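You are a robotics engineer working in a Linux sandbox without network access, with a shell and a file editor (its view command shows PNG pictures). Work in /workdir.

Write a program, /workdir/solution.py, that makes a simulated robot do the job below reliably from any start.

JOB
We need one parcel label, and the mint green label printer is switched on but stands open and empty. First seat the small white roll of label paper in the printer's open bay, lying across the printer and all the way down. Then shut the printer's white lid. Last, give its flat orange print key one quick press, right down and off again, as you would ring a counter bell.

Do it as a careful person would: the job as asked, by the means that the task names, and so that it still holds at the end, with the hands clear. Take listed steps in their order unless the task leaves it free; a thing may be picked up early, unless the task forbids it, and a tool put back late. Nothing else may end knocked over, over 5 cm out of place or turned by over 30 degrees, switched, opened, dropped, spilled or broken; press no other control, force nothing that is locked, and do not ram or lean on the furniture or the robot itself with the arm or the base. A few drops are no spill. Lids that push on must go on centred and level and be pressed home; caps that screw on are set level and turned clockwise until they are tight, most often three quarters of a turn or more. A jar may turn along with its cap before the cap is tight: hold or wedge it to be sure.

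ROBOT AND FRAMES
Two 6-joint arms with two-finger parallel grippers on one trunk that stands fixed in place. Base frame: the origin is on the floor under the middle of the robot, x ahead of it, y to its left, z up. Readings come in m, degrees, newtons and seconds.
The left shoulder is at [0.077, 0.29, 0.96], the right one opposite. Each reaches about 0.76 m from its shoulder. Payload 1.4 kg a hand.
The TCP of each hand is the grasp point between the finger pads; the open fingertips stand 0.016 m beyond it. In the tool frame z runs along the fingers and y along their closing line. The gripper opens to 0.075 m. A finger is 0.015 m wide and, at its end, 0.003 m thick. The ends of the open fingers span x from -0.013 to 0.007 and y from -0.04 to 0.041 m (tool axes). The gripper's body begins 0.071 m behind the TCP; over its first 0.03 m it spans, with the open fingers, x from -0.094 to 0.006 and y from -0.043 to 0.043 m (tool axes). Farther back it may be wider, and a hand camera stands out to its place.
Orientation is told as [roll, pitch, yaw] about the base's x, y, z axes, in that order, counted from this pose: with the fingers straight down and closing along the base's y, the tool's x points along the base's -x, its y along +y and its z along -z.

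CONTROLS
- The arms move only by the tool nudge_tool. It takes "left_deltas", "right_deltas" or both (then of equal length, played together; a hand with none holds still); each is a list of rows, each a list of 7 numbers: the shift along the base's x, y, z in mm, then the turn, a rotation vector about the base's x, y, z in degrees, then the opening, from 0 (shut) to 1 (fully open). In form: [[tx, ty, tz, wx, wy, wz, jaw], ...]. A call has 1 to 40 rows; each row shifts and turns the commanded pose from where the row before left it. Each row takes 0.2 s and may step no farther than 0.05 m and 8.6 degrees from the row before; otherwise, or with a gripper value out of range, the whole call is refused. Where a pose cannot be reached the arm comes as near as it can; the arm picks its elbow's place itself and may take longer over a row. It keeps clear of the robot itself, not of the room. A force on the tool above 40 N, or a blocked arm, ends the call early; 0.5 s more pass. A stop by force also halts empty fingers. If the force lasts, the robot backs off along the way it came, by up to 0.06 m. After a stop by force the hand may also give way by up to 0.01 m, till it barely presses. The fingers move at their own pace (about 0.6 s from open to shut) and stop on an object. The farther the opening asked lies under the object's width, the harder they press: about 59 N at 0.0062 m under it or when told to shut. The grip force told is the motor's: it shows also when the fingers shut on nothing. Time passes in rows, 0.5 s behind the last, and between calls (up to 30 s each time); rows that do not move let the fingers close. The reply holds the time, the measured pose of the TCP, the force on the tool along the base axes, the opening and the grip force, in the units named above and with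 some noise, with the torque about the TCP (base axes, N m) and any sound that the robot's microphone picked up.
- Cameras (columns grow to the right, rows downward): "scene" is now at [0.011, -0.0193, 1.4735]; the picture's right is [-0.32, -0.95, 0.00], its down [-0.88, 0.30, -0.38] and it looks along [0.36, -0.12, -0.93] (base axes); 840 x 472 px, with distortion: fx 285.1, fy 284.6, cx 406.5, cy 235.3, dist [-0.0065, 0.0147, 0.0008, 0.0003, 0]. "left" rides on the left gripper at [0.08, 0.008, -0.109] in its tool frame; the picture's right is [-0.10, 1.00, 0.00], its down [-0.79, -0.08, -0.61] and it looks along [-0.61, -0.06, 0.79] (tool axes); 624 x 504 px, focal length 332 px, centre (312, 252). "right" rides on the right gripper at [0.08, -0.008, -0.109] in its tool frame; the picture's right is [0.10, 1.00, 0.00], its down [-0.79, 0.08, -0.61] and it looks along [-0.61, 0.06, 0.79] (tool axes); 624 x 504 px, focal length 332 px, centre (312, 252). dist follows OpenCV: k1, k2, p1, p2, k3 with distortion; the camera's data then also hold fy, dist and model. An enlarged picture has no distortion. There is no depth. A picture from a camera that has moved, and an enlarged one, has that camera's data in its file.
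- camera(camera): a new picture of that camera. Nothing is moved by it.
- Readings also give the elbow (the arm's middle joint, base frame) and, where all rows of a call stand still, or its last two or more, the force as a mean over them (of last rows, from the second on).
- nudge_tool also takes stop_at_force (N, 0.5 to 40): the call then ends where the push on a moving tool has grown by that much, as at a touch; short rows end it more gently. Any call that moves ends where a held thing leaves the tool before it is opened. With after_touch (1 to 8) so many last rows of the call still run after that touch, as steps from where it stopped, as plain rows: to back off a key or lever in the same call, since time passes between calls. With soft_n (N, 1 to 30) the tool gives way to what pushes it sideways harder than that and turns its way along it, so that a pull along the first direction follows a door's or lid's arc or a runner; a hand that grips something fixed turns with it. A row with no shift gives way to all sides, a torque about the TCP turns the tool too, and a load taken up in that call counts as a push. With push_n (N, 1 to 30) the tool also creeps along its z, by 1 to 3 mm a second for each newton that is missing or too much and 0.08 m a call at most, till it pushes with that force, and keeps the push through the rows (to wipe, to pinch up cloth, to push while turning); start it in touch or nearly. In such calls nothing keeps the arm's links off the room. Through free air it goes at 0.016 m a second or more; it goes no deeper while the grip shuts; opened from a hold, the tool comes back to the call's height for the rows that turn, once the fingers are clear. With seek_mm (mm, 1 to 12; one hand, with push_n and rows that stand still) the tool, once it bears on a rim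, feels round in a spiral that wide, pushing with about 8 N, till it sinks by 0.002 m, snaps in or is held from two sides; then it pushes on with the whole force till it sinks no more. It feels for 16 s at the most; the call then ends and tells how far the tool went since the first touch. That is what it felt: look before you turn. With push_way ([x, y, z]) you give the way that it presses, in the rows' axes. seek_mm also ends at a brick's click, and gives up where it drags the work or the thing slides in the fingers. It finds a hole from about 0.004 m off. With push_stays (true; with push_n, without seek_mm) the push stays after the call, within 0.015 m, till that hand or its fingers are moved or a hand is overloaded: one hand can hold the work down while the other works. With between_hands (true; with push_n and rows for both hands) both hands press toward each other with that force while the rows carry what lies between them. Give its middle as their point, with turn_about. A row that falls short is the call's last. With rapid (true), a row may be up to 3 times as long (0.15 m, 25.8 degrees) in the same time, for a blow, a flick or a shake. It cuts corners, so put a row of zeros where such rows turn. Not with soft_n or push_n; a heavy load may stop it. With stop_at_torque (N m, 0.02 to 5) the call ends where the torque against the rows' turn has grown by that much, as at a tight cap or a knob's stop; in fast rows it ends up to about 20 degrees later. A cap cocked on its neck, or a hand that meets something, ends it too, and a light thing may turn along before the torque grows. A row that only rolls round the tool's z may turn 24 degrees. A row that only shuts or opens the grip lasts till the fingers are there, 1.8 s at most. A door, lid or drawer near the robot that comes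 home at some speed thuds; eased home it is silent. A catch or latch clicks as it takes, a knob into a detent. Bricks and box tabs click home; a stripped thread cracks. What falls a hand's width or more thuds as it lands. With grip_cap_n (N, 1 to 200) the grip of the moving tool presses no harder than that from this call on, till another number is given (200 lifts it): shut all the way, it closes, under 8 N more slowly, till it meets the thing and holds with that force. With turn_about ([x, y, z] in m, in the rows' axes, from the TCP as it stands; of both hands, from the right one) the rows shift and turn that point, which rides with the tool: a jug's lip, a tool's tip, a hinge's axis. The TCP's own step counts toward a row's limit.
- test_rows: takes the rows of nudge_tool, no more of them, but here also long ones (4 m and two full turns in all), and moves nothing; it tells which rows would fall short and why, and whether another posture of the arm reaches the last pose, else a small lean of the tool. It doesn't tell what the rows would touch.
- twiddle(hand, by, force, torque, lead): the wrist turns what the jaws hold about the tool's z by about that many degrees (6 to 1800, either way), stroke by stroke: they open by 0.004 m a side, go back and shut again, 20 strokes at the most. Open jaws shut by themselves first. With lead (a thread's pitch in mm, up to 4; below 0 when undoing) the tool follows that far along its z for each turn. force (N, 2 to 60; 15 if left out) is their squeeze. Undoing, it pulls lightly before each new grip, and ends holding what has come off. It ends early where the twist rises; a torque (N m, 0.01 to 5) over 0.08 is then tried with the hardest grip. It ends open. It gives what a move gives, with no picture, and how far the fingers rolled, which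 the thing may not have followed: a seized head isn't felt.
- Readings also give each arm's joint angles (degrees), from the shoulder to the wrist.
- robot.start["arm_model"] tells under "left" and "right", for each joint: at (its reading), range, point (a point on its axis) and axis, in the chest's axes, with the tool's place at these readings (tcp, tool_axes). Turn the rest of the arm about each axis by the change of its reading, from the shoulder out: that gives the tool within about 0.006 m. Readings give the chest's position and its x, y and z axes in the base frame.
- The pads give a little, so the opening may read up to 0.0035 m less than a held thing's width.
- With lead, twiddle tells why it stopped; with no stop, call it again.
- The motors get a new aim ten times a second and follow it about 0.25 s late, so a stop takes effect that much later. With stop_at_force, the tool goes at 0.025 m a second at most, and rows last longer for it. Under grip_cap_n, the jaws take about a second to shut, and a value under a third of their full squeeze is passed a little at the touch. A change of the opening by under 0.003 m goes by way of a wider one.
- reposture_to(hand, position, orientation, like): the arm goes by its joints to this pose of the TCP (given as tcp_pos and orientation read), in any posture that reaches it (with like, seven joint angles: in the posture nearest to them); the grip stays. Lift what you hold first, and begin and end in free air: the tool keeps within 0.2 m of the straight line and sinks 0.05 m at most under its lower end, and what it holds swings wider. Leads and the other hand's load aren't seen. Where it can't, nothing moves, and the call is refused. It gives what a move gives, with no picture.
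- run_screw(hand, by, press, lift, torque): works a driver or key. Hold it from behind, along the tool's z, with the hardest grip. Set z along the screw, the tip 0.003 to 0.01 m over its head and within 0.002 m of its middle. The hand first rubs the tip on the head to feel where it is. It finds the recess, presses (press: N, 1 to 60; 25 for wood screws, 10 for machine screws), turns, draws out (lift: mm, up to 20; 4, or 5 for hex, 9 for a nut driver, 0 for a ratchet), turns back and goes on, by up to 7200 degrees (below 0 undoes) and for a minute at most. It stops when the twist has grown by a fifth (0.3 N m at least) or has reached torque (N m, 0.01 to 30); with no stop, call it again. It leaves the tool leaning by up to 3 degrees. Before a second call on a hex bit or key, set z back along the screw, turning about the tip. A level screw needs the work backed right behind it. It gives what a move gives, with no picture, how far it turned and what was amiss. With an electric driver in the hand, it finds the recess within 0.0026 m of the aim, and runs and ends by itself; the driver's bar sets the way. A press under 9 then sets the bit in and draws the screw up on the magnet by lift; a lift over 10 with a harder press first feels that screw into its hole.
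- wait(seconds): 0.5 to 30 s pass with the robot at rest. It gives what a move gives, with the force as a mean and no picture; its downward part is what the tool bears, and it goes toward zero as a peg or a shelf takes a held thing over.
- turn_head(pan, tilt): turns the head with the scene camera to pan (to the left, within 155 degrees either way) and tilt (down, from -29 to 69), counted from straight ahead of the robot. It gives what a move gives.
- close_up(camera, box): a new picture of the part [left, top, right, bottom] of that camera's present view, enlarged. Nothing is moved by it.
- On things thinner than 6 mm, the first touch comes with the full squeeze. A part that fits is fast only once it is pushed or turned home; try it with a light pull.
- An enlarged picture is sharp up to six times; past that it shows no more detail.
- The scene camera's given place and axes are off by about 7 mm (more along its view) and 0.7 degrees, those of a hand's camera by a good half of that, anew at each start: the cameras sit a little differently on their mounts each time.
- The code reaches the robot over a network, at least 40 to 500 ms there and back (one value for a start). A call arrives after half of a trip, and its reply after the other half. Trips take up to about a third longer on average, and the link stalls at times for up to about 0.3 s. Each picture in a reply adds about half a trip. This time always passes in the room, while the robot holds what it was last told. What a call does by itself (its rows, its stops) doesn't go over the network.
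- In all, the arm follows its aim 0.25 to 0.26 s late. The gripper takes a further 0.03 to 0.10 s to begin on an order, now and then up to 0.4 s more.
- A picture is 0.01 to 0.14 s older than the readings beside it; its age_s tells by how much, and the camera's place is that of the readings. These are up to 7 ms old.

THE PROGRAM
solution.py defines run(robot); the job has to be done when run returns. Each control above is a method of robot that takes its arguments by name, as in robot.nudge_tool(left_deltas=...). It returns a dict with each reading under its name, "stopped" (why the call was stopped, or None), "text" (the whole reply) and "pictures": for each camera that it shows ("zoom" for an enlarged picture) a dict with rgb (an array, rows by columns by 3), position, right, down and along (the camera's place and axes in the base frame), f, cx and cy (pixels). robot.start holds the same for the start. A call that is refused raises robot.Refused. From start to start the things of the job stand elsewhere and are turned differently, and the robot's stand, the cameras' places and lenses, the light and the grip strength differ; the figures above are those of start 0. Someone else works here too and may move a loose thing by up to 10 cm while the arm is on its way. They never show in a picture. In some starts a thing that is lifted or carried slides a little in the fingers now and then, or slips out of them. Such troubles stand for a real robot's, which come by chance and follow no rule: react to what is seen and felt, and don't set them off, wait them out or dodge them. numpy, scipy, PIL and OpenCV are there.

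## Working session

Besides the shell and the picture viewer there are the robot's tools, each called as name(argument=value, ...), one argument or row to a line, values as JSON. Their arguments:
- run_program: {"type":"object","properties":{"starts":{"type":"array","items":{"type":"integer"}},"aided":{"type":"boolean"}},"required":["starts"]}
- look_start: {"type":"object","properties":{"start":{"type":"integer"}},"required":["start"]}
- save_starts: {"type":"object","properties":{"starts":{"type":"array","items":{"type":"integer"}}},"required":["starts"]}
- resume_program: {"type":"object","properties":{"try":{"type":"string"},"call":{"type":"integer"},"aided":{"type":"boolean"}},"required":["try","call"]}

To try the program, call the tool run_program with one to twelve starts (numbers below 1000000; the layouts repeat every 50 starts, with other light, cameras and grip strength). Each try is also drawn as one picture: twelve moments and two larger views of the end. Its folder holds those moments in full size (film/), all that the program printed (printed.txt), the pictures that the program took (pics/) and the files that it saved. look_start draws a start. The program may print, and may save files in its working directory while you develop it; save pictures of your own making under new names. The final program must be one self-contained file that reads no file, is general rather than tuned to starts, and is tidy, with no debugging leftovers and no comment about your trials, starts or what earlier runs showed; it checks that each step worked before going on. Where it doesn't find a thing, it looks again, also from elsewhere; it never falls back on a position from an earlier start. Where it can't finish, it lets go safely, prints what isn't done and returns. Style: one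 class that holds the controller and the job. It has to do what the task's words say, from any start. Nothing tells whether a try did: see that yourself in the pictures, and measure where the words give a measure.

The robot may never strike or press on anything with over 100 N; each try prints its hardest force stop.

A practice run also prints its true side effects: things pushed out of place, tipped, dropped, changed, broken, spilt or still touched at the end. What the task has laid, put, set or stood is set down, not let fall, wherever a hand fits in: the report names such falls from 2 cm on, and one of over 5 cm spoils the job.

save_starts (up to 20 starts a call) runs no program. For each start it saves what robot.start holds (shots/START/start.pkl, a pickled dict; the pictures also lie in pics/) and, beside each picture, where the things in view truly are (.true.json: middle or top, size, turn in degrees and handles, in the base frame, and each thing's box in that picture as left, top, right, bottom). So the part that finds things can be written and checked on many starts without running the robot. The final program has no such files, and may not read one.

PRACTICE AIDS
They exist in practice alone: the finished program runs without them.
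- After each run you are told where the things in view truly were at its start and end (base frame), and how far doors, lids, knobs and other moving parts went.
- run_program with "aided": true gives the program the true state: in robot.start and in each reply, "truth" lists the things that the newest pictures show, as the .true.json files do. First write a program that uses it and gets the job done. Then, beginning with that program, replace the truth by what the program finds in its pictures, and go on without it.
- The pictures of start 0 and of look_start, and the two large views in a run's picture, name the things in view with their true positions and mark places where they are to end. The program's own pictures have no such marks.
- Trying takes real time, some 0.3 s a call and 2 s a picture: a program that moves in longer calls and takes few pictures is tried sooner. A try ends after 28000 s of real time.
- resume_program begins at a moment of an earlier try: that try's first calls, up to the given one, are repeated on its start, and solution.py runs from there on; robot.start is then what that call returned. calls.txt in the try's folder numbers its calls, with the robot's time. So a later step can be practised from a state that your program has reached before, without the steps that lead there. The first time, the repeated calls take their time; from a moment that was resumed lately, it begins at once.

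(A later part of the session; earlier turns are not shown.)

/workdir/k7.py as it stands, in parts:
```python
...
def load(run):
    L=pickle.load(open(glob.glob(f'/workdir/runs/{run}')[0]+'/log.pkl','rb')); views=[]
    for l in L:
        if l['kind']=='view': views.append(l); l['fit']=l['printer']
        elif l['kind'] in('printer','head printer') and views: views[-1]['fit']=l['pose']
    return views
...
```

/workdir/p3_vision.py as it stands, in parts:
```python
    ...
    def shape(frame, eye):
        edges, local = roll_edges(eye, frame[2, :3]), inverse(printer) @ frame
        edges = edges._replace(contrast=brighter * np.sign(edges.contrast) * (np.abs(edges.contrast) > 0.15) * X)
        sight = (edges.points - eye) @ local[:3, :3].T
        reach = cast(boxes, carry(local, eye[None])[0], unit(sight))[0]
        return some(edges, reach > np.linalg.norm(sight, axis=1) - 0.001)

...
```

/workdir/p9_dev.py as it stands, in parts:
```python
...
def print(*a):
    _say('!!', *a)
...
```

run_program(
  starts=[163,164,165,166,167,168,169,170,171,172,173,174],
  aided=false,
)

```text
start 163: the program ran to its end; ended at 135 s after 89 calls; force stops 0; side effects: label maker was pushed out of place; picture: runs/061_start163/film.png
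truly, at the start (base frame, m): thermal label roll middle [0.601, -0.145, 0.766], turned 99.0 degrees; printer roll bay top [0.624, 0.032, 0.762], turned -145.0 degrees; printer roll lid middle [0.655, -0.012, 0.846], turned to 105.0 degrees (shut 0.0, open 105.0); print key middle [0.557, 0.079, 0.813], slid to -0.0 (shut 0.0, open 0.002); printer power switch middle [0.599, 0.089, 0.813], slid to 0.012 (shut 0.0, open 0.012); label printer middle [0.591, 0.08, 0.779], turned -145.0 degrees
truly, at the end (base frame, m): printer roll bay top [0.576, -0.042, 0.762], turned -144.0 degrees; printer roll lid middle [0.577, -0.043, 0.802], turned to -0.0 degrees (shut 0.0, open 105.0); print key middle [0.508, 0.004, 0.814], slid to -0.0 (shut 0.0, open 0.002)
truly, parts that move: printer roll lid turns from 0 (shut) to 105 (open) degrees: 105 at the start, -0 to 105 on the way, -0 at the end; print key slides from 0 (shut) to 2 (open) mm: -0 at the start, -0 to -0 on the way, -0 at the end; printer power switch slides from 0 (shut) to 12 (open) mm: 12 at the start, 12 to 12 on the way, 12 at the end
Setback: the roll does not go in between its guides.

start 164: the program ran to its end; ended at 97 s after 59 calls; force stops 0; side effects: none; picture: runs/061_start164/film.png
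truly, at the start (base frame, m): thermal label roll middle [0.554, -0.279, 0.766], turned -70.0 degrees; printer roll bay top [0.47, 0.047, 0.762], turned -165.0 degrees; printer roll lid middle [0.484, -0.004, 0.846], turned to 105.0 degrees (shut 0.0, open 105.0); print key middle [0.423, 0.114, 0.813], slid to -0.0 (shut 0.0, open 0.002); printer power switch middle [0.466, 0.11, 0.813], slid to 0.012 (shut 0.0, open 0.012); label printer middle [0.455, 0.104, 0.779], turned -165.0 degrees
truly, at the end (base frame, m): thermal label roll middle [0.471, 0.045, 0.778], turned 15.0 degrees; printer roll bay top [0.47, 0.047, 0.762], turned -165.0 degrees; printer roll lid middle [0.471, 0.045, 0.802], turned to -0.0 degrees (shut 0.0, open 105.0); print key middle [0.423, 0.114, 0.814], slid to -0.0 (shut 0.0, open 0.002); printer power switch middle [0.466, 0.11, 0.813], slid to 0.012 (shut 0.0, open 0.012); label printer middle [0.455, 0.103, 0.779], turned -165.0 degrees
truly, parts that move: printer roll lid turns from 0 (shut) to 105 (open) degrees: 105 at the start, -0 to 105 on the way, -0 at the end; print key slides from 0 (shut) to 2 (open) mm: -0 at the start, -0 to -0 on the way, -0 at the end; printer power switch slides from 0 (shut) to 12 (open) mm: 12 at the start, 12 to 12 on the way, 12 at the end

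start 165: the program ran to its end; ended at 134 s after 84 calls; force stops 0; side effects: none; picture: runs/061_start165/film.png
truly, at the start (base frame, m): thermal label roll middle [0.498, -0.255, 0.766], turned -46.0 degrees; printer roll bay top [0.481, 0.153, 0.762], turned 141.0 degrees; printer roll lid middle [0.447, 0.112, 0.846], turned to 105.0 degrees (shut 0.0, open 105.0); print key middle [0.508, 0.231, 0.813], slid to -0.0 (shut 0.0, open 0.002); printer power switch middle [0.529, 0.194, 0.813], slid to 0.012 (shut 0.0, open 0.012); label printer middle [0.518, 0.199, 0.779], turned 141.0 degrees
truly, at the end (base frame, m): printer roll bay top [0.481, 0.153, 0.762], turned 141.0 degrees; printer roll lid middle [0.48, 0.152, 0.802], turned to -0.0 degrees (shut 0.0, open 105.0); print key middle [0.508, 0.231, 0.814], slid to -0.0 (shut 0.0, open 0.002); printer power switch middle [0.529, 0.194, 0.813], slid to 0.012 (shut 0.0, open 0.012); label printer middle [0.518, 0.199, 0.779], turned 141.0 degrees
truly, parts that move: printer roll lid turns from 0 (shut) to 105 (open) degrees: 105 at the start, -0 to 105 on the way, -0 at the end; print key slides from 0 (shut) to 2 (open) mm: -0 at the start, -0 to -0 on the way, -0 at the end; printer power switch slides from 0 (shut) to 12 (open) mm: 12 at the start, 12 to 12 on the way, 12 at the end

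start 166: the program ran to its end; ended at 102 s after 65 calls; force stops 0; side effects: none; picture: runs/061_start166/film.png
truly, at the start (base frame, m): thermal label roll middle [0.563, -0.182, 0.766], turned -177.0 degrees; printer roll bay top [0.5, -0.047, 0.762], turned -173.0 degrees; printer roll lid middle [0.507, -0.099, 0.846], turned to 105.0 degrees (shut 0.0, open 105.0); print key middle [0.462, 0.026, 0.813], slid to -0.0 (shut 0.0, open 0.002); printer power switch middle [0.504, 0.016, 0.813], slid to 0.012 (shut 0.0, open 0.012); label printer middle [0.493, 0.011, 0.779], turned -173.0 degrees
truly, at the end (base frame, m): printer roll bay top [0.5, -0.047, 0.762], turned -173.0 degrees; printer roll lid middle [0.5, -0.048, 0.802], turned to -0.0 degrees (shut 0.0, open 105.0); print key middle [0.462, 0.026, 0.814], slid to -0.0 (shut 0.0, open 0.002)
truly, parts that move: printer roll lid turns from 0 (shut) to 105 (open) degrees: 105 at the start, -0 to 105 on the way, -0 at the end; print key slides from 0 (shut) to 2 (open) mm: -0 at the start, -0 to -0 on the way, -0 at the end; printer power switch slides from 0 (shut) to 12 (open) mm: 12 at the start, 12 to 12 on the way, 12 at the end

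start 167: the program ran to its end; ended at 108 s after 59 calls; force stops 0; side effects: none; picture: runs/061_start167/film.png
truly, at the start (base frame, m): thermal label roll middle [0.502, -0.056, 0.766], turned -98.0 degrees; printer roll bay top [0.499, 0.189, 0.762], turned 19.0 degrees; printer roll lid middle [0.481, 0.239, 0.846], turned to 105.0 degrees (shut 0.0, open 105.0); print key middle [0.55, 0.126, 0.813], slid to -0.0 (shut 0.0, open 0.002); printer power switch middle [0.508, 0.127, 0.813], slid to 0.012 (shut 0.0, open 0.012); label printer middle [0.518, 0.134, 0.779], turned 19.0 degrees
truly, at the end (base frame, m): printer roll bay top [0.499, 0.189, 0.762], turned 19.0 degrees; printer roll lid middle [0.498, 0.19, 0.802], turned to -0.0 degrees (shut 0.0, open 105.0); print key middle [0.55, 0.126, 0.814], slid to -0.0 (shut 0.0, open 0.002); printer power switch middle [0.508, 0.127, 0.813], slid to 0.012 (shut 0.0, open 0.012)
truly, parts that move: printer roll lid turns from 0 (shut) to 105 (open) degrees: 105 at the start, -0 to 105 on the way, -0 at the end; print key slides from 0 (shut) to 2 (open) mm: -0 at the start, -0 to -0 on the way, -0 at the end; printer power switch slides from 0 (shut) to 12 (open) mm: 12 at the start, 12 to 12 on the way, 12 at the end

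start 168: the program ran to its end; ended at 138 s after 81 calls; force stops 0; side effects: none; picture: runs/061_start168/film.png
truly, at the start (base frame, m): thermal label roll middle [0.509, -0.171, 0.766], turned 83.0 degrees; printer roll bay top [0.478, 0.083, 0.762], turned -35.0 degrees; printer roll lid middle [0.509, 0.126, 0.846], turned to 105.0 degrees (shut 0.0, open 105.0); print key middle [0.457, 0.004, 0.813], slid to -0.0 (shut 0.0, open 0.002); printer power switch middle [0.433, 0.039, 0.813], slid to 0.012 (shut 0.0, open 0.012); label printer middle [0.445, 0.035, 0.779], turned -35.0 degrees
truly, at the end (base frame, m): thermal label roll middle [0.476, 0.082, 0.778], turned -35.0 degrees; printer roll bay top [0.478, 0.083, 0.762], turned -35.0 degrees; printer roll lid middle [0.479, 0.084, 0.802], turned to -0.0 degrees (shut 0.0, open 105.0); print key middle [0.457, 0.004, 0.814], slid to -0.0 (shut 0.0, open 0.002)
truly, parts that move: printer roll lid turns from 0 (shut) to 105 (open) degrees: 105 at the start, -0 to 105 on the way, -0 at the end; print key slides from 0 (shut) to 2 (open) mm: -0 at the start, -0 to -0 on the way, -0 at the end; printer power switch slides from 0 (shut) to 12 (open) mm: 12 at the start, 12 to 12 on the way, 12 at the end

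start 169: the program ran to its end; ended at 213 s after 105 calls; force stops 0; side effects: none; picture: runs/061_start169/film.png
truly, at the start (base frame, m): thermal label roll middle [0.44, -0.199, 0.766], turned -105.0 degrees; printer roll bay top [0.462, 0.102, 0.762], turned 51.0 degrees; printer roll lid middle [0.421, 0.135, 0.846], turned to 105.0 degrees (shut 0.0, open 105.0); print key middle [0.54, 0.076, 0.813], slid to -0.0 (shut 0.0, open 0.002); printer power switch middle [0.503, 0.054, 0.813], slid to 0.012 (shut 0.0, open 0.012); label printer middle [0.508, 0.065, 0.779], turned 51.0 degrees; index card middle [0.64, 0.39, 0.751], turned -87.0 degrees
truly, at the end (base frame, m): printer roll bay top [0.462, 0.102, 0.762], turned 51.0 degrees; printer roll lid middle [0.461, 0.103, 0.802], turned to -0.0 degrees (shut 0.0, open 105.0); print key middle [0.54, 0.076, 0.814], slid to -0.0 (shut 0.0, open 0.002)
truly, parts that move: printer roll lid turns from 0 (shut) to 105 (open) degrees: 105 at the start, -0 to 105 on the way, -0 at the end; print key slides from 0 (shut) to 2 (open) mm: -0 at the start, -0 to -0 on the way, -0 at the end; printer power switch slides from 0 (shut) to 12 (open) mm: 12 at the start, 12 to 12 on the way, 12 at the end; wax warmer switch slides from 0 (shut) to 12 (open) mm: 0 at the start, 0 to 0 on the way, 0 at the end
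Setback: the roll is not where it was.
Setback: the arm was stopped on its way.
Setback: the arm was stopped on its way.

start 170: the program ran to its end; ended at 131 s after 81 calls; force stops 0; side effects: none; picture: runs/061_start170/film.png
truly, at the start (base frame, m): thermal label roll middle [0.444, -0.221, 0.766], turned 125.0 degrees; printer roll bay top [0.492, 0.144, 0.762], turned -60.0 degrees; printer roll lid middle [0.538, 0.17, 0.846], turned to 105.0 degrees (shut 0.0, open 105.0); print key middle [0.439, 0.081, 0.813], slid to -0.0 (shut 0.0, open 0.002); printer power switch middle [0.432, 0.123, 0.813], slid to 0.012 (shut 0.0, open 0.012); label printer middle [0.441, 0.115, 0.779], turned -60.0 degrees; index card middle [0.64, 0.34, 0.751], turned -87.0 degrees
truly, at the end (base frame, m): thermal label roll middle [0.492, 0.144, 0.778], turned -60.0 degrees; printer roll bay top [0.492, 0.144, 0.762], turned -60.0 degrees; printer roll lid middle [0.493, 0.145, 0.802], turned to -0.0 degrees (shut 0.0, open 105.0); print key middle [0.439, 0.081, 0.814], slid to -0.0 (shut 0.0, open 0.002); printer power switch middle [0.432, 0.123, 0.813], slid to 0.012 (shut 0.0, open 0.012); label printer middle [0.441, 0.115, 0.779], turned -60.0 degrees
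truly, parts that move: printer roll lid turns from 0 (shut) to 105 (open) degrees: 105 at the start, -0 to 105 on the way, -0 at the end; print key slides from 0 (shut) to 2 (open) mm: -0 at the start, -0 to -0 on the way, -0 at the end; printer power switch slides from 0 (shut) to 12 (open) mm: 12 at the start, 12 to 12 on the way, 12 at the end; wax warmer switch slides from 0 (shut) to 12 (open) mm: 0 at the start, 0 to 0 on the way, 0 at the end

start 171: the program ran to its end; ended at 122 s after 77 calls; force stops 0; side effects: none; picture: runs/061_start171/film.png
truly, at the start (base frame, m): thermal label roll middle [0.33, -0.219, 0.766], turned 28.0 degrees; printer roll lid middle [0.418, -0.004, 0.846], turned to 105.0 degrees (shut 0.0, open 105.0); print key middle [0.55, -0.016, 0.813], slid to -0.0 (shut 0.0, open 0.002); printer power switch middle [0.524, -0.049, 0.813], slid to 0.012 (shut 0.0, open 0.012); label printer middle [0.524, -0.037, 0.779], turned 73.0 degrees; index card middle [0.64, 0.29, 0.751], turned -87.0 degrees
truly, at the end (base frame, m): printer roll bay top [0.469, -0.02, 0.762], turned 73.0 degrees; printer roll lid middle [0.467, -0.019, 0.802], turned to -0.0 degrees (shut 0.0, open 105.0); print key middle [0.55, -0.016, 0.814], slid to -0.0 (shut 0.0, open 0.002)
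truly, parts that move: printer roll lid turns from 0 (shut) to 105 (open) degrees: 105 at the start, -0 to 105 on the way, -0 at the end; print key slides from 0 (shut) to 2 (open) mm: -0 at the start, -0 to -0 on the way, -0 at the end; printer power switch slides from 0 (shut) to 12 (open) mm: 12 at the start, 12 to 12 on the way, 12 at the end; wax warmer switch slides from 0 (shut) to 12 (open) mm: 0 at the start, 0 to 0 on the way, 0 at the end
Setback: the roll is not where it was.

start 172: the program ran to its end; ended at 164 s after 93 calls; force stops 0; side effects: none; picture: runs/061_start172/film.png
truly, at the start (base frame, m): thermal label roll middle [0.545, -0.282, 0.766], turned 159.0 degrees; printer roll bay top [0.559, -0.033, 0.762], turned 140.0 degrees; printer roll lid middle [0.525, -0.073, 0.846], turned to 105.0 degrees (shut 0.0, open 105.0); print key middle [0.586, 0.044, 0.813], slid to -0.0 (shut 0.0, open 0.002); printer power switch middle [0.607, 0.007, 0.813], slid to 0.012 (shut 0.0, open 0.012); label printer middle [0.596, 0.012, 0.779], turned 140.0 degrees
truly, at the end (base frame, m): printer roll bay top [0.559, -0.033, 0.762], turned 140.0 degrees; printer roll lid middle [0.558, -0.034, 0.802], turned to -0.0 degrees (shut 0.0, open 105.0); print key middle [0.586, 0.044, 0.814], slid to -0.0 (shut 0.0, open 0.002)
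truly, parts that move: printer roll lid turns from 0 (shut) to 105 (open) degrees: 105 at the start, -0 to 105 on the way, -0 at the end; print key slides from 0 (shut) to 2 (open) mm: -0 at the start, -0 to -0 on the way, -0 at the end; printer power switch slides from 0 (shut) to 12 (open) mm: 12 at the start, 12 to 12 on the way, 12 at the end; wax warmer switch slides from 0 (shut) to 12 (open) mm: 0 at the start, 0 to 0 on the way, 0 at the end

start 173: the program ran to its end; ended at 186 s after 87 calls; force stops 0; side effects: none; picture: runs/061_start173/film.png
truly, at the start (base frame, m): thermal label roll middle [0.447, -0.152, 0.766], turned -67.0 degrees; printer roll bay top [0.503, 0.071, 0.762], turned -67.0 degrees; printer roll lid middle [0.551, 0.092, 0.846], turned to 105.0 degrees (shut 0.0, open 105.0); print key middle [0.442, 0.016, 0.813], slid to -0.0 (shut 0.0, open 0.002); printer power switch middle [0.441, 0.058, 0.813], slid to 0.012 (shut 0.0, open 0.012); label printer middle [0.449, 0.049, 0.779], turned -67.0 degrees
truly, at the end (base frame, m): thermal label roll middle [0.504, 0.07, 0.778], turned -68.0 degrees; printer roll bay top [0.503, 0.071, 0.762], turned -67.0 degrees; printer roll lid middle [0.504, 0.072, 0.802], turned to -0.0 degrees (shut 0.0, open 105.0); print key middle [0.442, 0.016, 0.814], slid to -0.0 (shut 0.0, open 0.002)
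truly, parts that move: printer roll lid turns from 0 (shut) to 105 (open) degrees: 105 at the start, -0 to 105 on the way, -0 at the end; print key slides from 0 (shut) to 2 (open) mm: -0 at the start, -0 to -0 on the way, -0 at the end; printer power switch slides from 0 (shut) to 12 (open) mm: 12 at the start, 12 to 12 on the way, 12 at the end
Setback: the roll is not where it was.

start 174: the program ran to its end; ended at 99 s after 57 calls; force stops 0; side effects: none; picture: runs/061_start174/film.png
truly, at the start (base frame, m): thermal label roll middle [0.532, -0.196, 0.766], turned 12.0 degrees; printer roll bay top [0.604, -0.046, 0.762], turned -74.0 degrees; printer roll lid middle [0.655, -0.032, 0.846], turned to 105.0 degrees (shut 0.0, open 105.0); print key middle [0.537, -0.094, 0.813], slid to -0.0 (shut 0.0, open 0.002); printer power switch middle [0.541, -0.052, 0.813], slid to 0.012 (shut 0.0, open 0.012); label printer middle [0.548, -0.062, 0.779], turned -74.0 degrees
truly, at the end (base frame, m): thermal label roll middle [0.606, -0.047, 0.778], turned -72.0 degrees; printer roll bay top [0.604, -0.046, 0.762], turned -74.0 degrees; printer roll lid middle [0.605, -0.046, 0.802], turned to -0.0 degrees (shut 0.0, open 105.0); print key middle [0.537, -0.094, 0.814], slid to -0.0 (shut 0.0, open 0.002)
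truly, parts that move: printer roll lid turns from 0 (shut) to 105 (open) degrees: 105 at the start, -0 to 105 on the way, -0 at the end; print key slides from 0 (shut) to 2 (open) mm: -0 at the start, -0 to -0 on the way, -0 at the end; printer power switch slides from 0 (shut) to 12 (open) mm: 12 at the start, 12 to 12 on the way, 12 at the end
```

View /workdir/runs/061_start163/film.png

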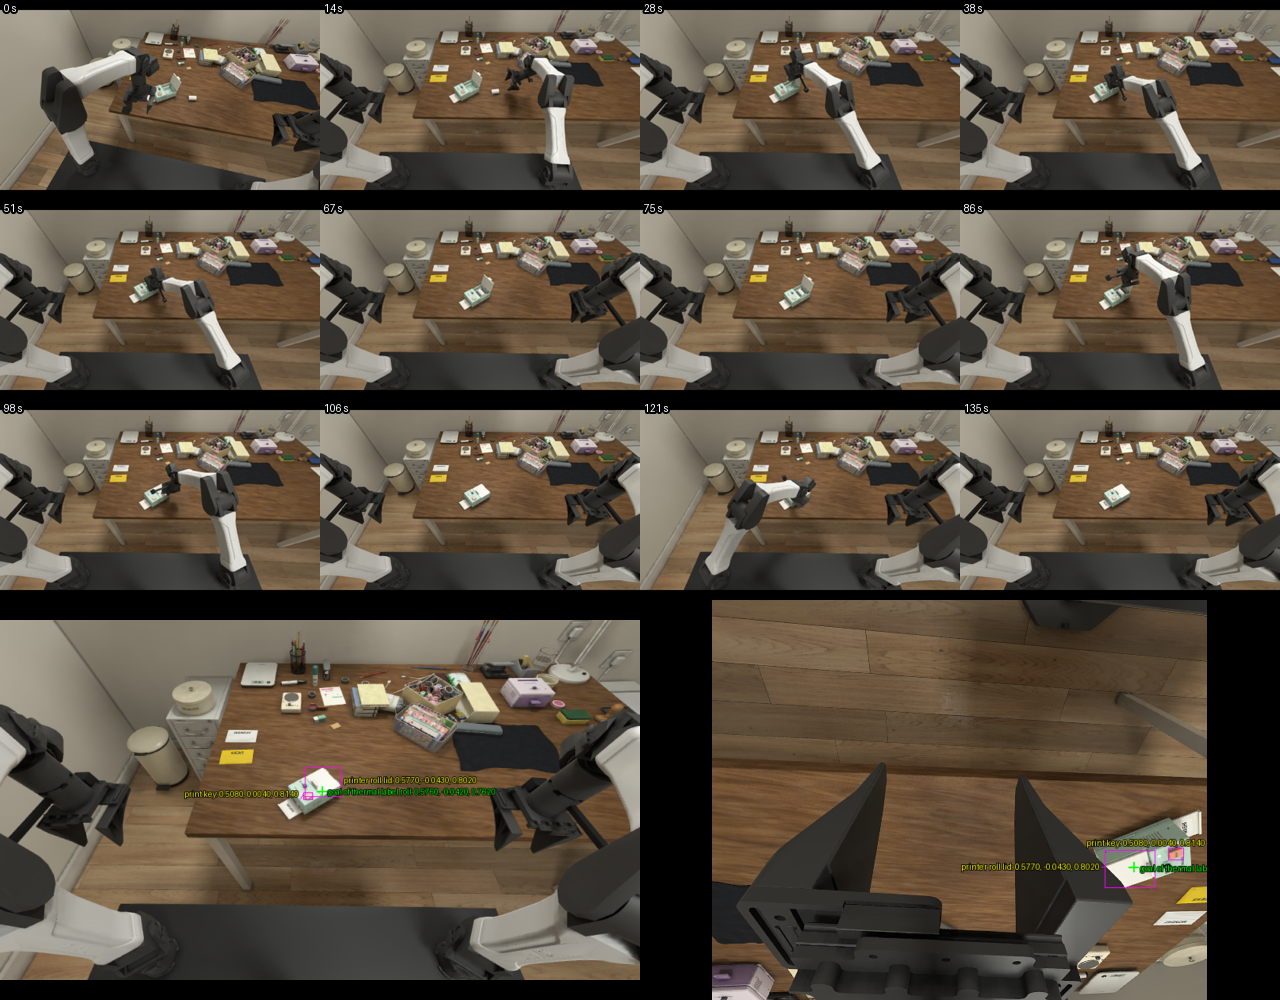

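```bash
cd /workdir && cut -c1-170 runs/061_start163/calls.txt; ls runs/061_start163/pics | grep png | tr '\n' ' '; ls runs/061_start163/film
```

```text
1 2.6 s nudge_tool
2 3.9 s turn_head
3 4.0 s camera
4 4.3 s close_up
5 8.8 s close_up
6 13.6 s nudge_tool
7 13.7 s camera
8 15.9 s nudge_tool
9 16.8 s nudge_tool
10 16.9 s camera
11 18.4 s nudge_tool
12 19.2 s nudge_tool
13 20.7 s nudge_tool
14 22.1 s nudge_tool
15 22.3 s camera
16 27.5 s nudge_tool
17 27.7 s camera
18 29.9 s nudge_tool
19 30.1 s camera
20 31.3 s nudge_tool
21 31.5 s camera
22 32.5 s nudge_tool
23 32.7 s camera
24 34.0 s nudge_tool
25 34.2 s camera
26 35.3 s nudge_tool
27 35.5 s camera
28 36.6 s nudge_tool
29 36.8 s camera
30 38.1 s nudge_tool
31 38.3 s camera
32 39.6 s nudge_tool
33 39.8 s camera
34 41.1 s nudge_tool
35 41.3 s camera
36 42.7 s nudge_tool
37 45.0 s nudge_tool
38 45.1 s camera
39 46.8 s nudge_tool
40 46.9 s camera
41 48.1 s nudge_tool
42 48.3 s camera
43 49.6 s nudge_tool
44 49.8 s camera
45 51.4 s nudge_tool
46 57.0 s nudge_tool
47 58.5 s nudge_tool
48 58.6 s camera
49 61.7 s nudge_tool
50 66.6 s nudge_tool
51 67.6 s nudge_tool
52 68.8 s turn_head
53 68.9 s camera
54 69.1 s close_up
55 71.5 s close_up
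56 75.2 s close_up
57 75.7 s close_up
58 76.2 s close_up
59 78.0 s turn_head
60 78.2 s camera
61 78.4 s close_up
62 86.5 s nudge_tool
63 86.6 s camera
64 89.7 s nudge_tool
65 91.6 s nudge_tool
66 93.1 s nudge_tool
67 98.0 s nudge_tool
68 99.4 s nudge_tool
69 103.5 s nudge_tool
70 104.9 s nudge_tool
71 106.1 s turn_head
72 106.2 s camera
73 106.5 s close_up
74 114.2 s nudge_tool
75 114.3 s camera
76 116.3 s nudge_tool
77 117.6 s nudge_tool
78 117.7 s camera
79 118.7 s nudge_tool
80 119.8 s nudge_tool
81 119.9 s camera
82 120.9 s nudge_tool
83 121.8 s nudge_tool
84 124.0 s nudge_tool
85 125.3 s nudge_tool
86 128.9 s wait
87 129.1 s camera
88 134.1 s nudge_tool
89 135.4 s nudge_tool
000_left.png 000_right.png 000_scene.png 003_scene.png 004_zoom.png 005_zoom.png 008_right.png 011_right.png 017_right.png 020_right.png 022_right.png 024_right.png 027_right.png 029_right.png 031_right.png 033_right.png 036_right.png 038_right.png 040_right.png 044_right.png 046_right.png 048_right.png 050_right.png 056_right.png 062_scene.png 063_zoom.png 064_zoom.png 065_zoom.png 067_zoom.png 068_zoom.png 070_scene.png 071_zoom.png 074_right.png 086_scene.png 087_zoom.png 090_left.png 093_left.png 096_left.png 104_left.png 00_0s.png
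01_14s.png
02_28s.png
03_38s.png
04_51s.png
05_67s.png
06_75s.png
07_86s.png
08_98s.png
09_106s.png
10_121s.png
11_135s.png
```

```bash
cd /workdir && python3 - <<'E'
import cv2,numpy as np,json
names=[17,20,22,24,27,29,31,33,36,38,40,44,46,48,50,56]
ims=[]
for n in names:
    im=cv2.imread(f'runs/061_start163/pics/{n:03d}_right.png')
    j=json.load(open(f'runs/061_start163/pics/{n:03d}_right.json'))
    print(n,{k:(np.round(v,4).tolist() if not isinstance(v,(str,dict)) else v) for k,v in j.items() if k in('position','along','age_s')})
    im=cv2.resize(im,None,fx=0.64,fy=0.64,interpolation=cv2.INTER_AREA)
    cv2.putText(im,str(n),(5,20),0,0.7,(0,255,255),2);ims.append(im)
cv2.imwrite('v/a163.png',np.vstack([np.hstack(ims[i:i+4]) for i in range(0,16,4)]))
E
```

```text
17 {'position': [0.6133, -0.2821, 0.8304], 'along': [-0.1814, 0.9729, -0.1433], 'age_s': 0.038}
20 {'position': [0.5113, -0.0484, 0.8997], 'along': [0.7912, 0.6034, -0.0987], 'age_s': 0.026}
22 {'position': [0.5083, -0.0467, 0.8483], 'along': [0.7879, 0.6158, 0.0008], 'age_s': 0.017}
24 {'position': [0.5051, -0.0472, 0.8272], 'along': [0.7872, 0.6168, -0.0006], 'age_s': 0.032}
27 {'position': [0.508, -0.0454, 0.8284], 'along': [0.7867, 0.6171, 0.0154], 'age_s': 0.021}
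29 {'position': [0.509, -0.0445, 0.8187], 'along': [0.7854, 0.6186, 0.0201], 'age_s': 0.033}
31 {'position': [0.5096, -0.0448, 0.8185], 'along': [0.7864, 0.6174, 0.0227], 'age_s': 0.025}
33 {'position': [0.5099, -0.0439, 0.818], 'along': [0.786, 0.6177, 0.0253], 'age_s': 0.027}
36 {'position': [0.5113, -0.0435, 0.8161], 'along': [0.7864, 0.6166, 0.0378], 'age_s': 0.03}
38 {'position': [0.5117, -0.0435, 0.8154], 'along': [0.7859, 0.6168, 0.0439], 'age_s': 0.042}
40 {'position': [0.5119, -0.043, 0.8146], 'along': [0.7856, 0.6164, 0.0539], 'age_s': 0.044}
44 {'position': [0.4889, -0.0572, 0.913], 'along': [0.7856, 0.6182, 0.0242], 'age_s': 0.037}
46 {'position': [0.5054, -0.0465, 0.8487], 'along': [0.789, 0.6143, 0.0095], 'age_s': 0.027}
48 {'position': [0.5066, -0.045, 0.8307], 'along': [0.7872, 0.6164, 0.018], 'age_s': 0.022}
50 {'position': [0.5073, -0.0461, 0.8167], 'along': [0.7852, 0.6191, 0.0094], 'age_s': 0.024}
56 {'position': [0.4965, -0.052, 0.8174], 'along': [0.7866, 0.6126, -0.0771], 'age_s': 0.025}
```

View /workdir/v/a163.png

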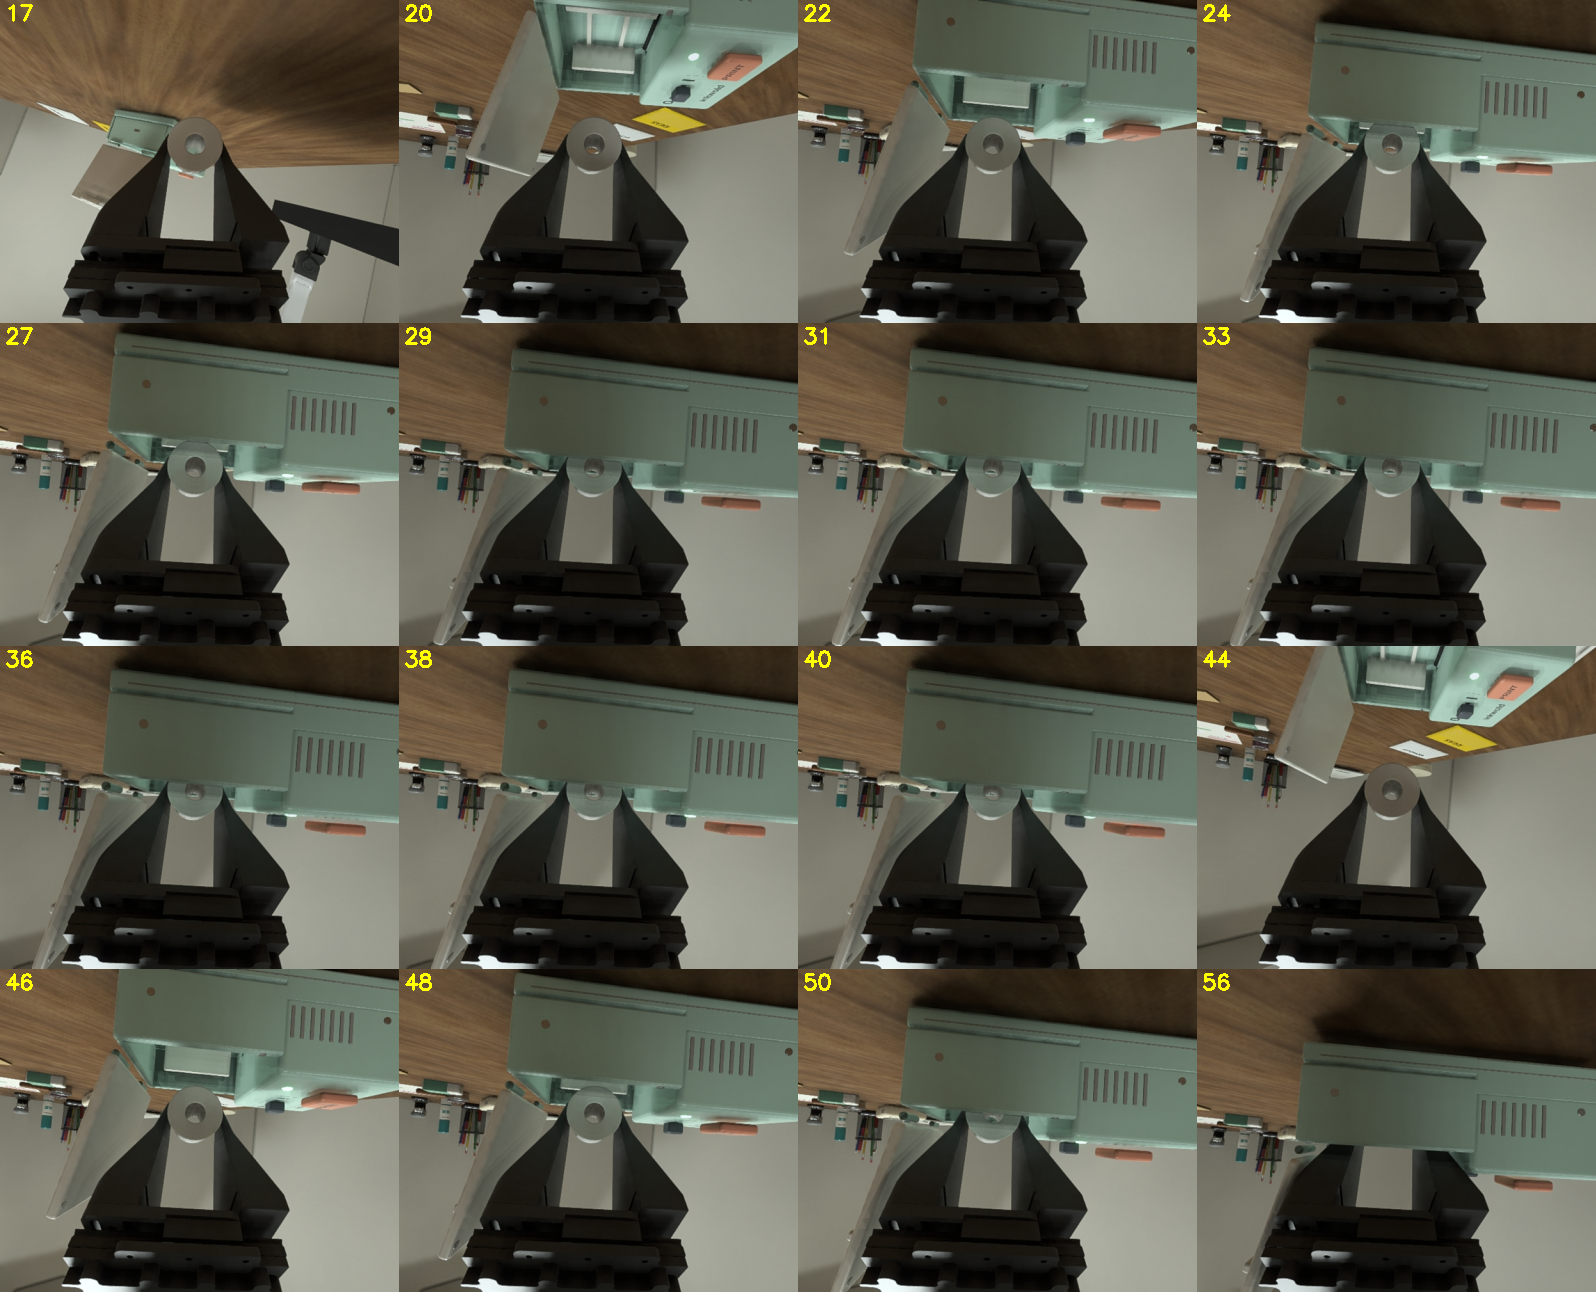

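```bash
cd /workdir && cat > solution.py <<'E'
import numpy as np
def run(robot):
    r=robot.start
    print(r['text'][:1500])
    robot.turn_head(pan=0,tilt=55)
    r=robot.camera(camera='scene')
    r=robot.close_up(camera='scene',box=[330,150,480,250])
    for t in r.get('truth',[]) if isinstance(r.get('truth'),list) else r.get('truth',{}).get('things',[]):
        print(t['name'],t.get('centre'),t.get('yaw'))
    robot.camera(camera='right')
E
```

```text
(no output)
```

resume_program(
  try="061_start163",
  call=45,
  aided=true,
)

```text
start 163: the program ran to its end; ended at 53 s after 4 calls; force stops 0; side effects: label roll is still touched; picture: runs/062_start163/film.png
truly, at the start (base frame, m): thermal label roll middle [0.601, -0.145, 0.766], turned 99.0 degrees; printer roll bay top [0.624, 0.032, 0.762], turned -145.0 degrees; printer roll lid middle [0.655, -0.012, 0.846], turned to 105.0 degrees (shut 0.0, open 105.0); print key middle [0.557, 0.079, 0.813], slid to -0.0 (shut 0.0, open 0.002); printer power switch middle [0.599, 0.089, 0.813], slid to 0.012 (shut 0.0, open 0.012); label printer middle [0.591, 0.08, 0.779], turned -145.0 degrees
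truly, at the end (base frame, m): thermal label roll middle [0.626, 0.034, 0.779], turned 36.0 degrees; printer roll lid middle [0.655, -0.012, 0.846], turned to 105.0 degrees (shut 0.0, open 105.0); print key middle [0.557, 0.079, 0.814], slid to -0.0 (shut 0.0, open 0.002); label printer middle [0.591, 0.08, 0.779], turned -145.0 degrees; printer power switch middle [0.599, 0.089, 0.813], slid to 0.012 (shut 0.0, open 0.012); index card middle [0.74, 0.29, 0.751], turned -87.0 degrees; cardboard offcut middle [0.93, -0.11, 0.752], turned -60.0 degrees; index card middle [0.86, 0.29, 0.751], turned -90.0 degrees; block eraser middle [0.97, -0.04, 0.759], turned -70.0 degrees; sealing wax cup middle [1.05, -0.034, 0.759], turned -90.0 degrees
truly, parts that move: printer roll lid turns from 0 (shut) to 105 (open) degrees: 105 at the start, 105 to 105 on the way, 105 at the end; print key slides from 0 (shut) to 2 (open) mm: -0 at the start, -0 to -0 on the way, -0 at the end; printer power switch slides from 0 (shut) to 12 (open) mm: 12 at the start, 12 to 12 on the way, 12 at the end; wax warmer switch slides from 0 (shut) to 12 (open) mm: 0 at the start, 0 to 0 on the way, 0 at the end
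time_s: 51.4
left_tcp_pos: [0.2501, 0.4409, 0.997]
left_orientation: [0.3, 0.3, 0.0]
left_ft_force: [1.1, 1.1, 0.0]
left_torque: [0.08, 0.05, -0.01]
left_opening: 0.0751
left_finger_force: 0.0
left_joint angles: [-30.8, 0.4, 0.0, 100.4, 79.3, 90.4, -30.8]
left_elbow: [0.0805, 0.3114, 1.2255]
right_tcp_pos: [0.6151, 0.0369, 0.7963]
right_orientation: [-1.7, -52.6, 36.1]
right_ft_force: [-7.3, -4.2, 2.1]
right_torque: [0.02, -0.04, -0.05]
right_opening: 0.0315
right_finger_force: 36.0
right_joint angles: [30.8, 62.9, 0.0, 64.9, -0.4, 87.5, -3.2]
right_elbow: [0.2781, -0.17, 1.0847]
right joints allow a turn about the tool's z of: [120.0, -110.0]
chest position: [0.0002, -0.0, 0.9601]
chest axes: [[1.0, 0.0, 0.0001], [0.0, 1.0, 0.0], [-0.0001, 0.0, 1.0]]
head pan, tilt: [0.0, 54.9]
thermal label roll [0.626, 0.034, 0.779] 36.0
printer roll bay None -145.0
printer roll lid [0.655, -0.012, 0.846] None
print key [0.557, 0.079, 0.814] None
label printer [0.591, 0.08, 0.779] -145.0
printer power switch [0.599, 0.089, 0.813] None
index card [0.74, 0.29, 0.751] -87.0
cardboard offcut [0.93, -0.11, 0.752] -60.0
index card [0.86, 0.29, 0.751] -90.0
block eraser [0.97, -0.04, 0.759] -70.0
wax warmer switch [1.04, 0.096, 0.783] None
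sealing wax cup [1.05, -0.034, 0.759] -90.0
```

resume_program(
  try="061_start163",
  call=46,
  aided=true,
)

```text
start 163: the program ran to its end; ended at 59 s after 4 calls; force stops 0; side effects: label roll is still touched; label maker is still touched; label lid is still touched; picture: runs/063_start163/film.png
truly, at the start (base frame, m): thermal label roll middle [0.601, -0.145, 0.766], turned 99.0 degrees; printer roll bay top [0.624, 0.032, 0.762], turned -145.0 degrees; printer roll lid middle [0.655, -0.012, 0.846], turned to 105.0 degrees (shut 0.0, open 105.0); print key middle [0.557, 0.079, 0.813], slid to -0.0 (shut 0.0, open 0.002); printer power switch middle [0.599, 0.089, 0.813], slid to 0.012 (shut 0.0, open 0.012); label printer middle [0.591, 0.08, 0.779], turned -145.0 degrees
truly, at the end (base frame, m): thermal label roll middle [0.626, 0.034, 0.778], turned 36.0 degrees; printer roll lid middle [0.655, -0.012, 0.846], turned to 105.0 degrees (shut 0.0, open 105.0); print key middle [0.557, 0.079, 0.814], slid to -0.0 (shut 0.0, open 0.002); label printer middle [0.591, 0.08, 0.779], turned -145.0 degrees; printer power switch middle [0.599, 0.089, 0.813], slid to 0.012 (shut 0.0, open 0.012); index card middle [0.74, 0.29, 0.751], turned -87.0 degrees; cardboard offcut middle [0.93, -0.11, 0.752], turned -60.0 degrees; index card middle [0.86, 0.29, 0.751], turned -90.0 degrees; block eraser middle [0.97, -0.04, 0.759], turned -70.0 degrees; sealing wax cup middle [1.05, -0.034, 0.759], turned -90.0 degrees
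truly, parts that move: printer roll lid turns from 0 (shut) to 105 (open) degrees: 105 at the start, 105 to 105 on the way, 105 at the end; print key slides from 0 (shut) to 2 (open) mm: -0 at the start, -0 to -0 on the way, -0 at the end; printer power switch slides from 0 (shut) to 12 (open) mm: 12 at the start, 12 to 12 on the way, 12 at the end
time_s: 57.0
left_tcp_pos: [0.2501, 0.4409, 0.9971]
left_orientation: [0.3, 0.2, 0.0]
left_ft_force: [1.0, 1.0, -0.1]
left_mean force: [1.53, 0.66, 0.24]
left_torque: [0.06, 0.04, 0.03]
left_opening: 0.0751
left_finger_force: 0.1
left_joint angles: [-30.8, 0.4, 0.0, 100.4, 79.3, 90.4, -30.8]
left_elbow: [0.0788, 0.3087, 1.2204]
right_tcp_pos: [0.6153, 0.0376, 0.7968]
right_orientation: [-1.7, -52.7, 36.2]
right_ft_force: [-2.4, -1.2, 2.6]
right_mean force: [-2.59, -1.26, 2.41]
right_torque: [-0.09, 0.13, -0.15]
right_opening: 0.0334
right_finger_force: 0.2
right_joint angles: [30.9, 62.9, 0.0, 64.9, -0.5, 87.4, -3.2]
right_elbow: [0.2804, -0.1696, 1.0808]
right joints allow a turn about the tool's z of: [120.0, -110.0]
chest position: [0.0001, -0.0, 0.9601]
chest axes: [[1.0, 0.0, 0.0001], [0.0, 1.0, 0.0], [-0.0001, 0.0, 1.0]]
head pan, tilt: [0.0, 54.9]
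thermal label roll [0.626, 0.034, 0.778] 36.0
printer roll lid [0.655, -0.012, 0.846] None
print key [0.557, 0.079, 0.814] None
label printer [0.591, 0.08, 0.779] -145.0
printer power switch [0.599, 0.089, 0.813] None
index card [0.74, 0.29, 0.751] -87.0
cardboard offcut [0.93, -0.11, 0.752] -60.0
index card [0.86, 0.29, 0.751] -90.0
block eraser [0.97, -0.04, 0.759] -70.0
sealing wax cup [1.05, -0.034, 0.759] -90.0
```

resume_program(
  try="061_start163",
  call=47,
  aided=true,
)

```text
start 163: the program ran to its end; ended at 60 s after 4 calls; force stops 0; side effects: label roll is still touched; label maker is still touched; label lid is still touched; picture: runs/064_start163/film.png
truly, at the start (base frame, m): thermal label roll middle [0.601, -0.145, 0.766], turned 99.0 degrees; printer roll bay top [0.624, 0.032, 0.762], turned -145.0 degrees; printer roll lid middle [0.655, -0.012, 0.846], turned to 105.0 degrees (shut 0.0, open 105.0); print key middle [0.557, 0.079, 0.813], slid to -0.0 (shut 0.0, open 0.002); printer power switch middle [0.599, 0.089, 0.813], slid to 0.012 (shut 0.0, open 0.012); label printer middle [0.591, 0.08, 0.779], turned -145.0 degrees
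truly, at the end (base frame, m): thermal label roll middle [0.613, 0.025, 0.782], turned 35.0 degrees; printer roll lid middle [0.646, -0.018, 0.849], turned to 105.0 degrees (shut 0.0, open 105.0); print key middle [0.547, 0.072, 0.819], slid to -0.0 (shut 0.0, open 0.002); label printer middle [0.578, 0.071, 0.782], turned -145.0 degrees; printer power switch middle [0.588, 0.082, 0.815], slid to 0.012 (shut 0.0, open 0.012); index card middle [0.74, 0.29, 0.751], turned -87.0 degrees; cardboard offcut middle [0.93, -0.11, 0.752], turned -60.0 degrees; block eraser middle [0.97, -0.04, 0.759], turned -70.0 degrees; index card middle [0.86, 0.29, 0.751], turned -90.0 degrees; sealing wax cup middle [1.05, -0.034, 0.759], turned -90.0 degrees
truly, parts that move: printer roll lid turns from 0 (shut) to 105 (open) degrees: 105 at the start, 105 to 105 on the way, 105 at the end; print key slides from 0 (shut) to 2 (open) mm: -0 at the start, -0 to -0 on the way, -0 at the end; printer power switch slides from 0 (shut) to 12 (open) mm: 12 at the start, 12 to 12 on the way, 12 at the end
time_s: 58.5
left_tcp_pos: [0.2501, 0.4409, 0.9971]
left_orientation: [0.3, 0.2, 0.0]
left_ft_force: [1.0, 1.0, -0.1]
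left_torque: [0.08, 0.05, -0.01]
left_opening: 0.0751
left_finger_force: 0.0
left_joint angles: [-30.8, 0.4, 0.0, 100.4, 79.3, 90.4, -30.8]
left_elbow: [0.0805, 0.3114, 1.2255]
right_tcp_pos: [0.6033, 0.0299, 0.8027]
right_orientation: [-1.3, -48.1, 35.5]
right_ft_force: [0.2, 0.0, -7.1]
right_torque: [0.04, -0.2, -0.06]
right_opening: 0.0337
right_finger_force: 0.0
right_joint angles: [30.9, 61.1, 0.0, 64.0, 6.8, 87.9, -3.1]
right_elbow: [0.2741, -0.172, 1.0927]
right joints allow a turn about the tool's z of: [120.0, -110.0]
chest position: [0.0003, -0.0, 0.9601]
chest axes: [[1.0, 0.0, -0.0001], [0.0, 1.0, 0.0], [0.0001, 0.0, 1.0]]
head pan, tilt: [0.0, 54.9]
thermal label roll [0.613, 0.025, 0.782] 36.0
printer roll bay None -145.0
printer roll lid [0.646, -0.018, 0.849] None
print key [0.547, 0.072, 0.819] None
label printer [0.578, 0.071, 0.782] -145.0
printer power switch [0.588, 0.082, 0.815] None
index card [0.74, 0.29, 0.751] -87.0
cardboard offcut [0.93, -0.11, 0.752] -60.0
block eraser [0.97, -0.04, 0.759] -70.0
index card [0.86, 0.29, 0.751] -90.0
sealing wax cup [1.05, -0.034, 0.759] -90.0
```

resume_program(
  try="061_start163",
  call=49,
  aided=true,
)

```text
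start 163: the program ran to its end; ended at 64 s after 4 calls; force stops 0; side effects: label roll is still touched; label maker is still touched; label lid is still touched; picture: runs/065_start163/film.png
truly, at the start (base frame, m): thermal label roll middle [0.601, -0.145, 0.766], turned 99.0 degrees; printer roll bay top [0.624, 0.032, 0.762], turned -145.0 degrees; printer roll lid middle [0.655, -0.012, 0.846], turned to 105.0 degrees (shut 0.0, open 105.0); print key middle [0.557, 0.079, 0.813], slid to -0.0 (shut 0.0, open 0.002); printer power switch middle [0.599, 0.089, 0.813], slid to 0.012 (shut 0.0, open 0.012); label printer middle [0.591, 0.08, 0.779], turned -145.0 degrees
truly, at the end (base frame, m): thermal label roll middle [0.608, 0.022, 0.783], turned 36.0 degrees; printer roll lid middle [0.643, -0.019, 0.85], turned to 105.0 degrees (shut 0.0, open 105.0); print key middle [0.544, 0.07, 0.821], slid to -0.0 (shut 0.0, open 0.002); label printer middle [0.574, 0.068, 0.784], turned -145.0 degrees; printer power switch middle [0.585, 0.08, 0.816], slid to 0.012 (shut 0.0, open 0.012); index card middle [0.74, 0.29, 0.751], turned -87.0 degrees; cardboard offcut middle [0.93, -0.11, 0.752], turned -60.0 degrees; block eraser middle [0.97, -0.04, 0.759], turned -70.0 degrees; index card middle [0.86, 0.29, 0.751], turned -90.0 degrees
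truly, parts that move: printer roll lid turns from 0 (shut) to 105 (open) degrees: 105 at the start, 105 to 105 on the way, 105 at the end; print key slides from 0 (shut) to 2 (open) mm: -0 at the start, -0 to -0 on the way, -0 at the end; printer power switch slides from 0 (shut) to 12 (open) mm: 12 at the start, 12 to 12 on the way, 12 at the end
time_s: 61.7
left_tcp_pos: [0.25, 0.4409, 0.9971]
left_orientation: [0.3, 0.2, 0.0]
left_ft_force: [1.0, 1.0, -0.1]
left_torque: [0.08, 0.05, -0.01]
left_opening: 0.0751
left_finger_force: 0.0
left_joint angles: [-30.8, 0.4, 0.0, 100.4, 79.3, 90.4, -30.8]
left_elbow: [0.0805, 0.3114, 1.2255]
right_tcp_pos: [0.5993, 0.0273, 0.8042]
right_orientation: [-1.3, -46.7, 35.5]
right_ft_force: [1.9, 0.9, -6.2]
right_torque: [0.03, -0.2, -0.07]
right_opening: 0.0338
right_finger_force: 0.0
right_joint angles: [30.9, 60.6, 0.0, 63.8, 8.9, 88.0, -3.1]
right_elbow: [0.2731, -0.172, 1.0947]
right joints allow a turn about the tool's z of: [120.0, -110.0]
chest position: [0.0003, -0.0, 0.9601]
chest axes: [[1.0, 0.0, -0.0001], [0.0, 1.0, 0.0], [0.0001, 0.0, 1.0]]
head pan, tilt: [0.0, 54.9]
thermal label roll [0.608, 0.022, 0.783] 36.0
printer roll bay None -145.0
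printer roll lid [0.643, -0.019, 0.85] None
print key [0.544, 0.07, 0.821] None
label printer [0.574, 0.068, 0.784] -145.0
printer power switch [0.585, 0.08, 0.816] None
index card [0.74, 0.29, 0.751] -87.0
cardboard offcut [0.93, -0.11, 0.752] -60.0
block eraser [0.97, -0.04, 0.759] -70.0
index card [0.86, 0.29, 0.751] -90.0
```

```bash
cd /workdir && ls runs/062_start163/pics runs/063_start163/pics | grep png; python3 - <<'E'
import cv2,numpy as np,glob
row=[]
for r in ('062','063'):
    z=cv2.imread(sorted(glob.glob(f'runs/{r}_start163/pics/*_zoom.png'))[-1]);h=cv2.imread(sorted(glob.glob(f'runs/{r}_start163/pics/*_right.png'))[-1])
    z=cv2.resize(z,(int(z.shape[1]*504/z.shape[0]),504))
    row.append(np.hstack([z,h]))
cv2.imwrite('v/b163.png',np.vstack(row))
E
```

```text
056_scene.png
057_zoom.png
058_right.png
058_scene.png
059_zoom.png
060_right.png
```

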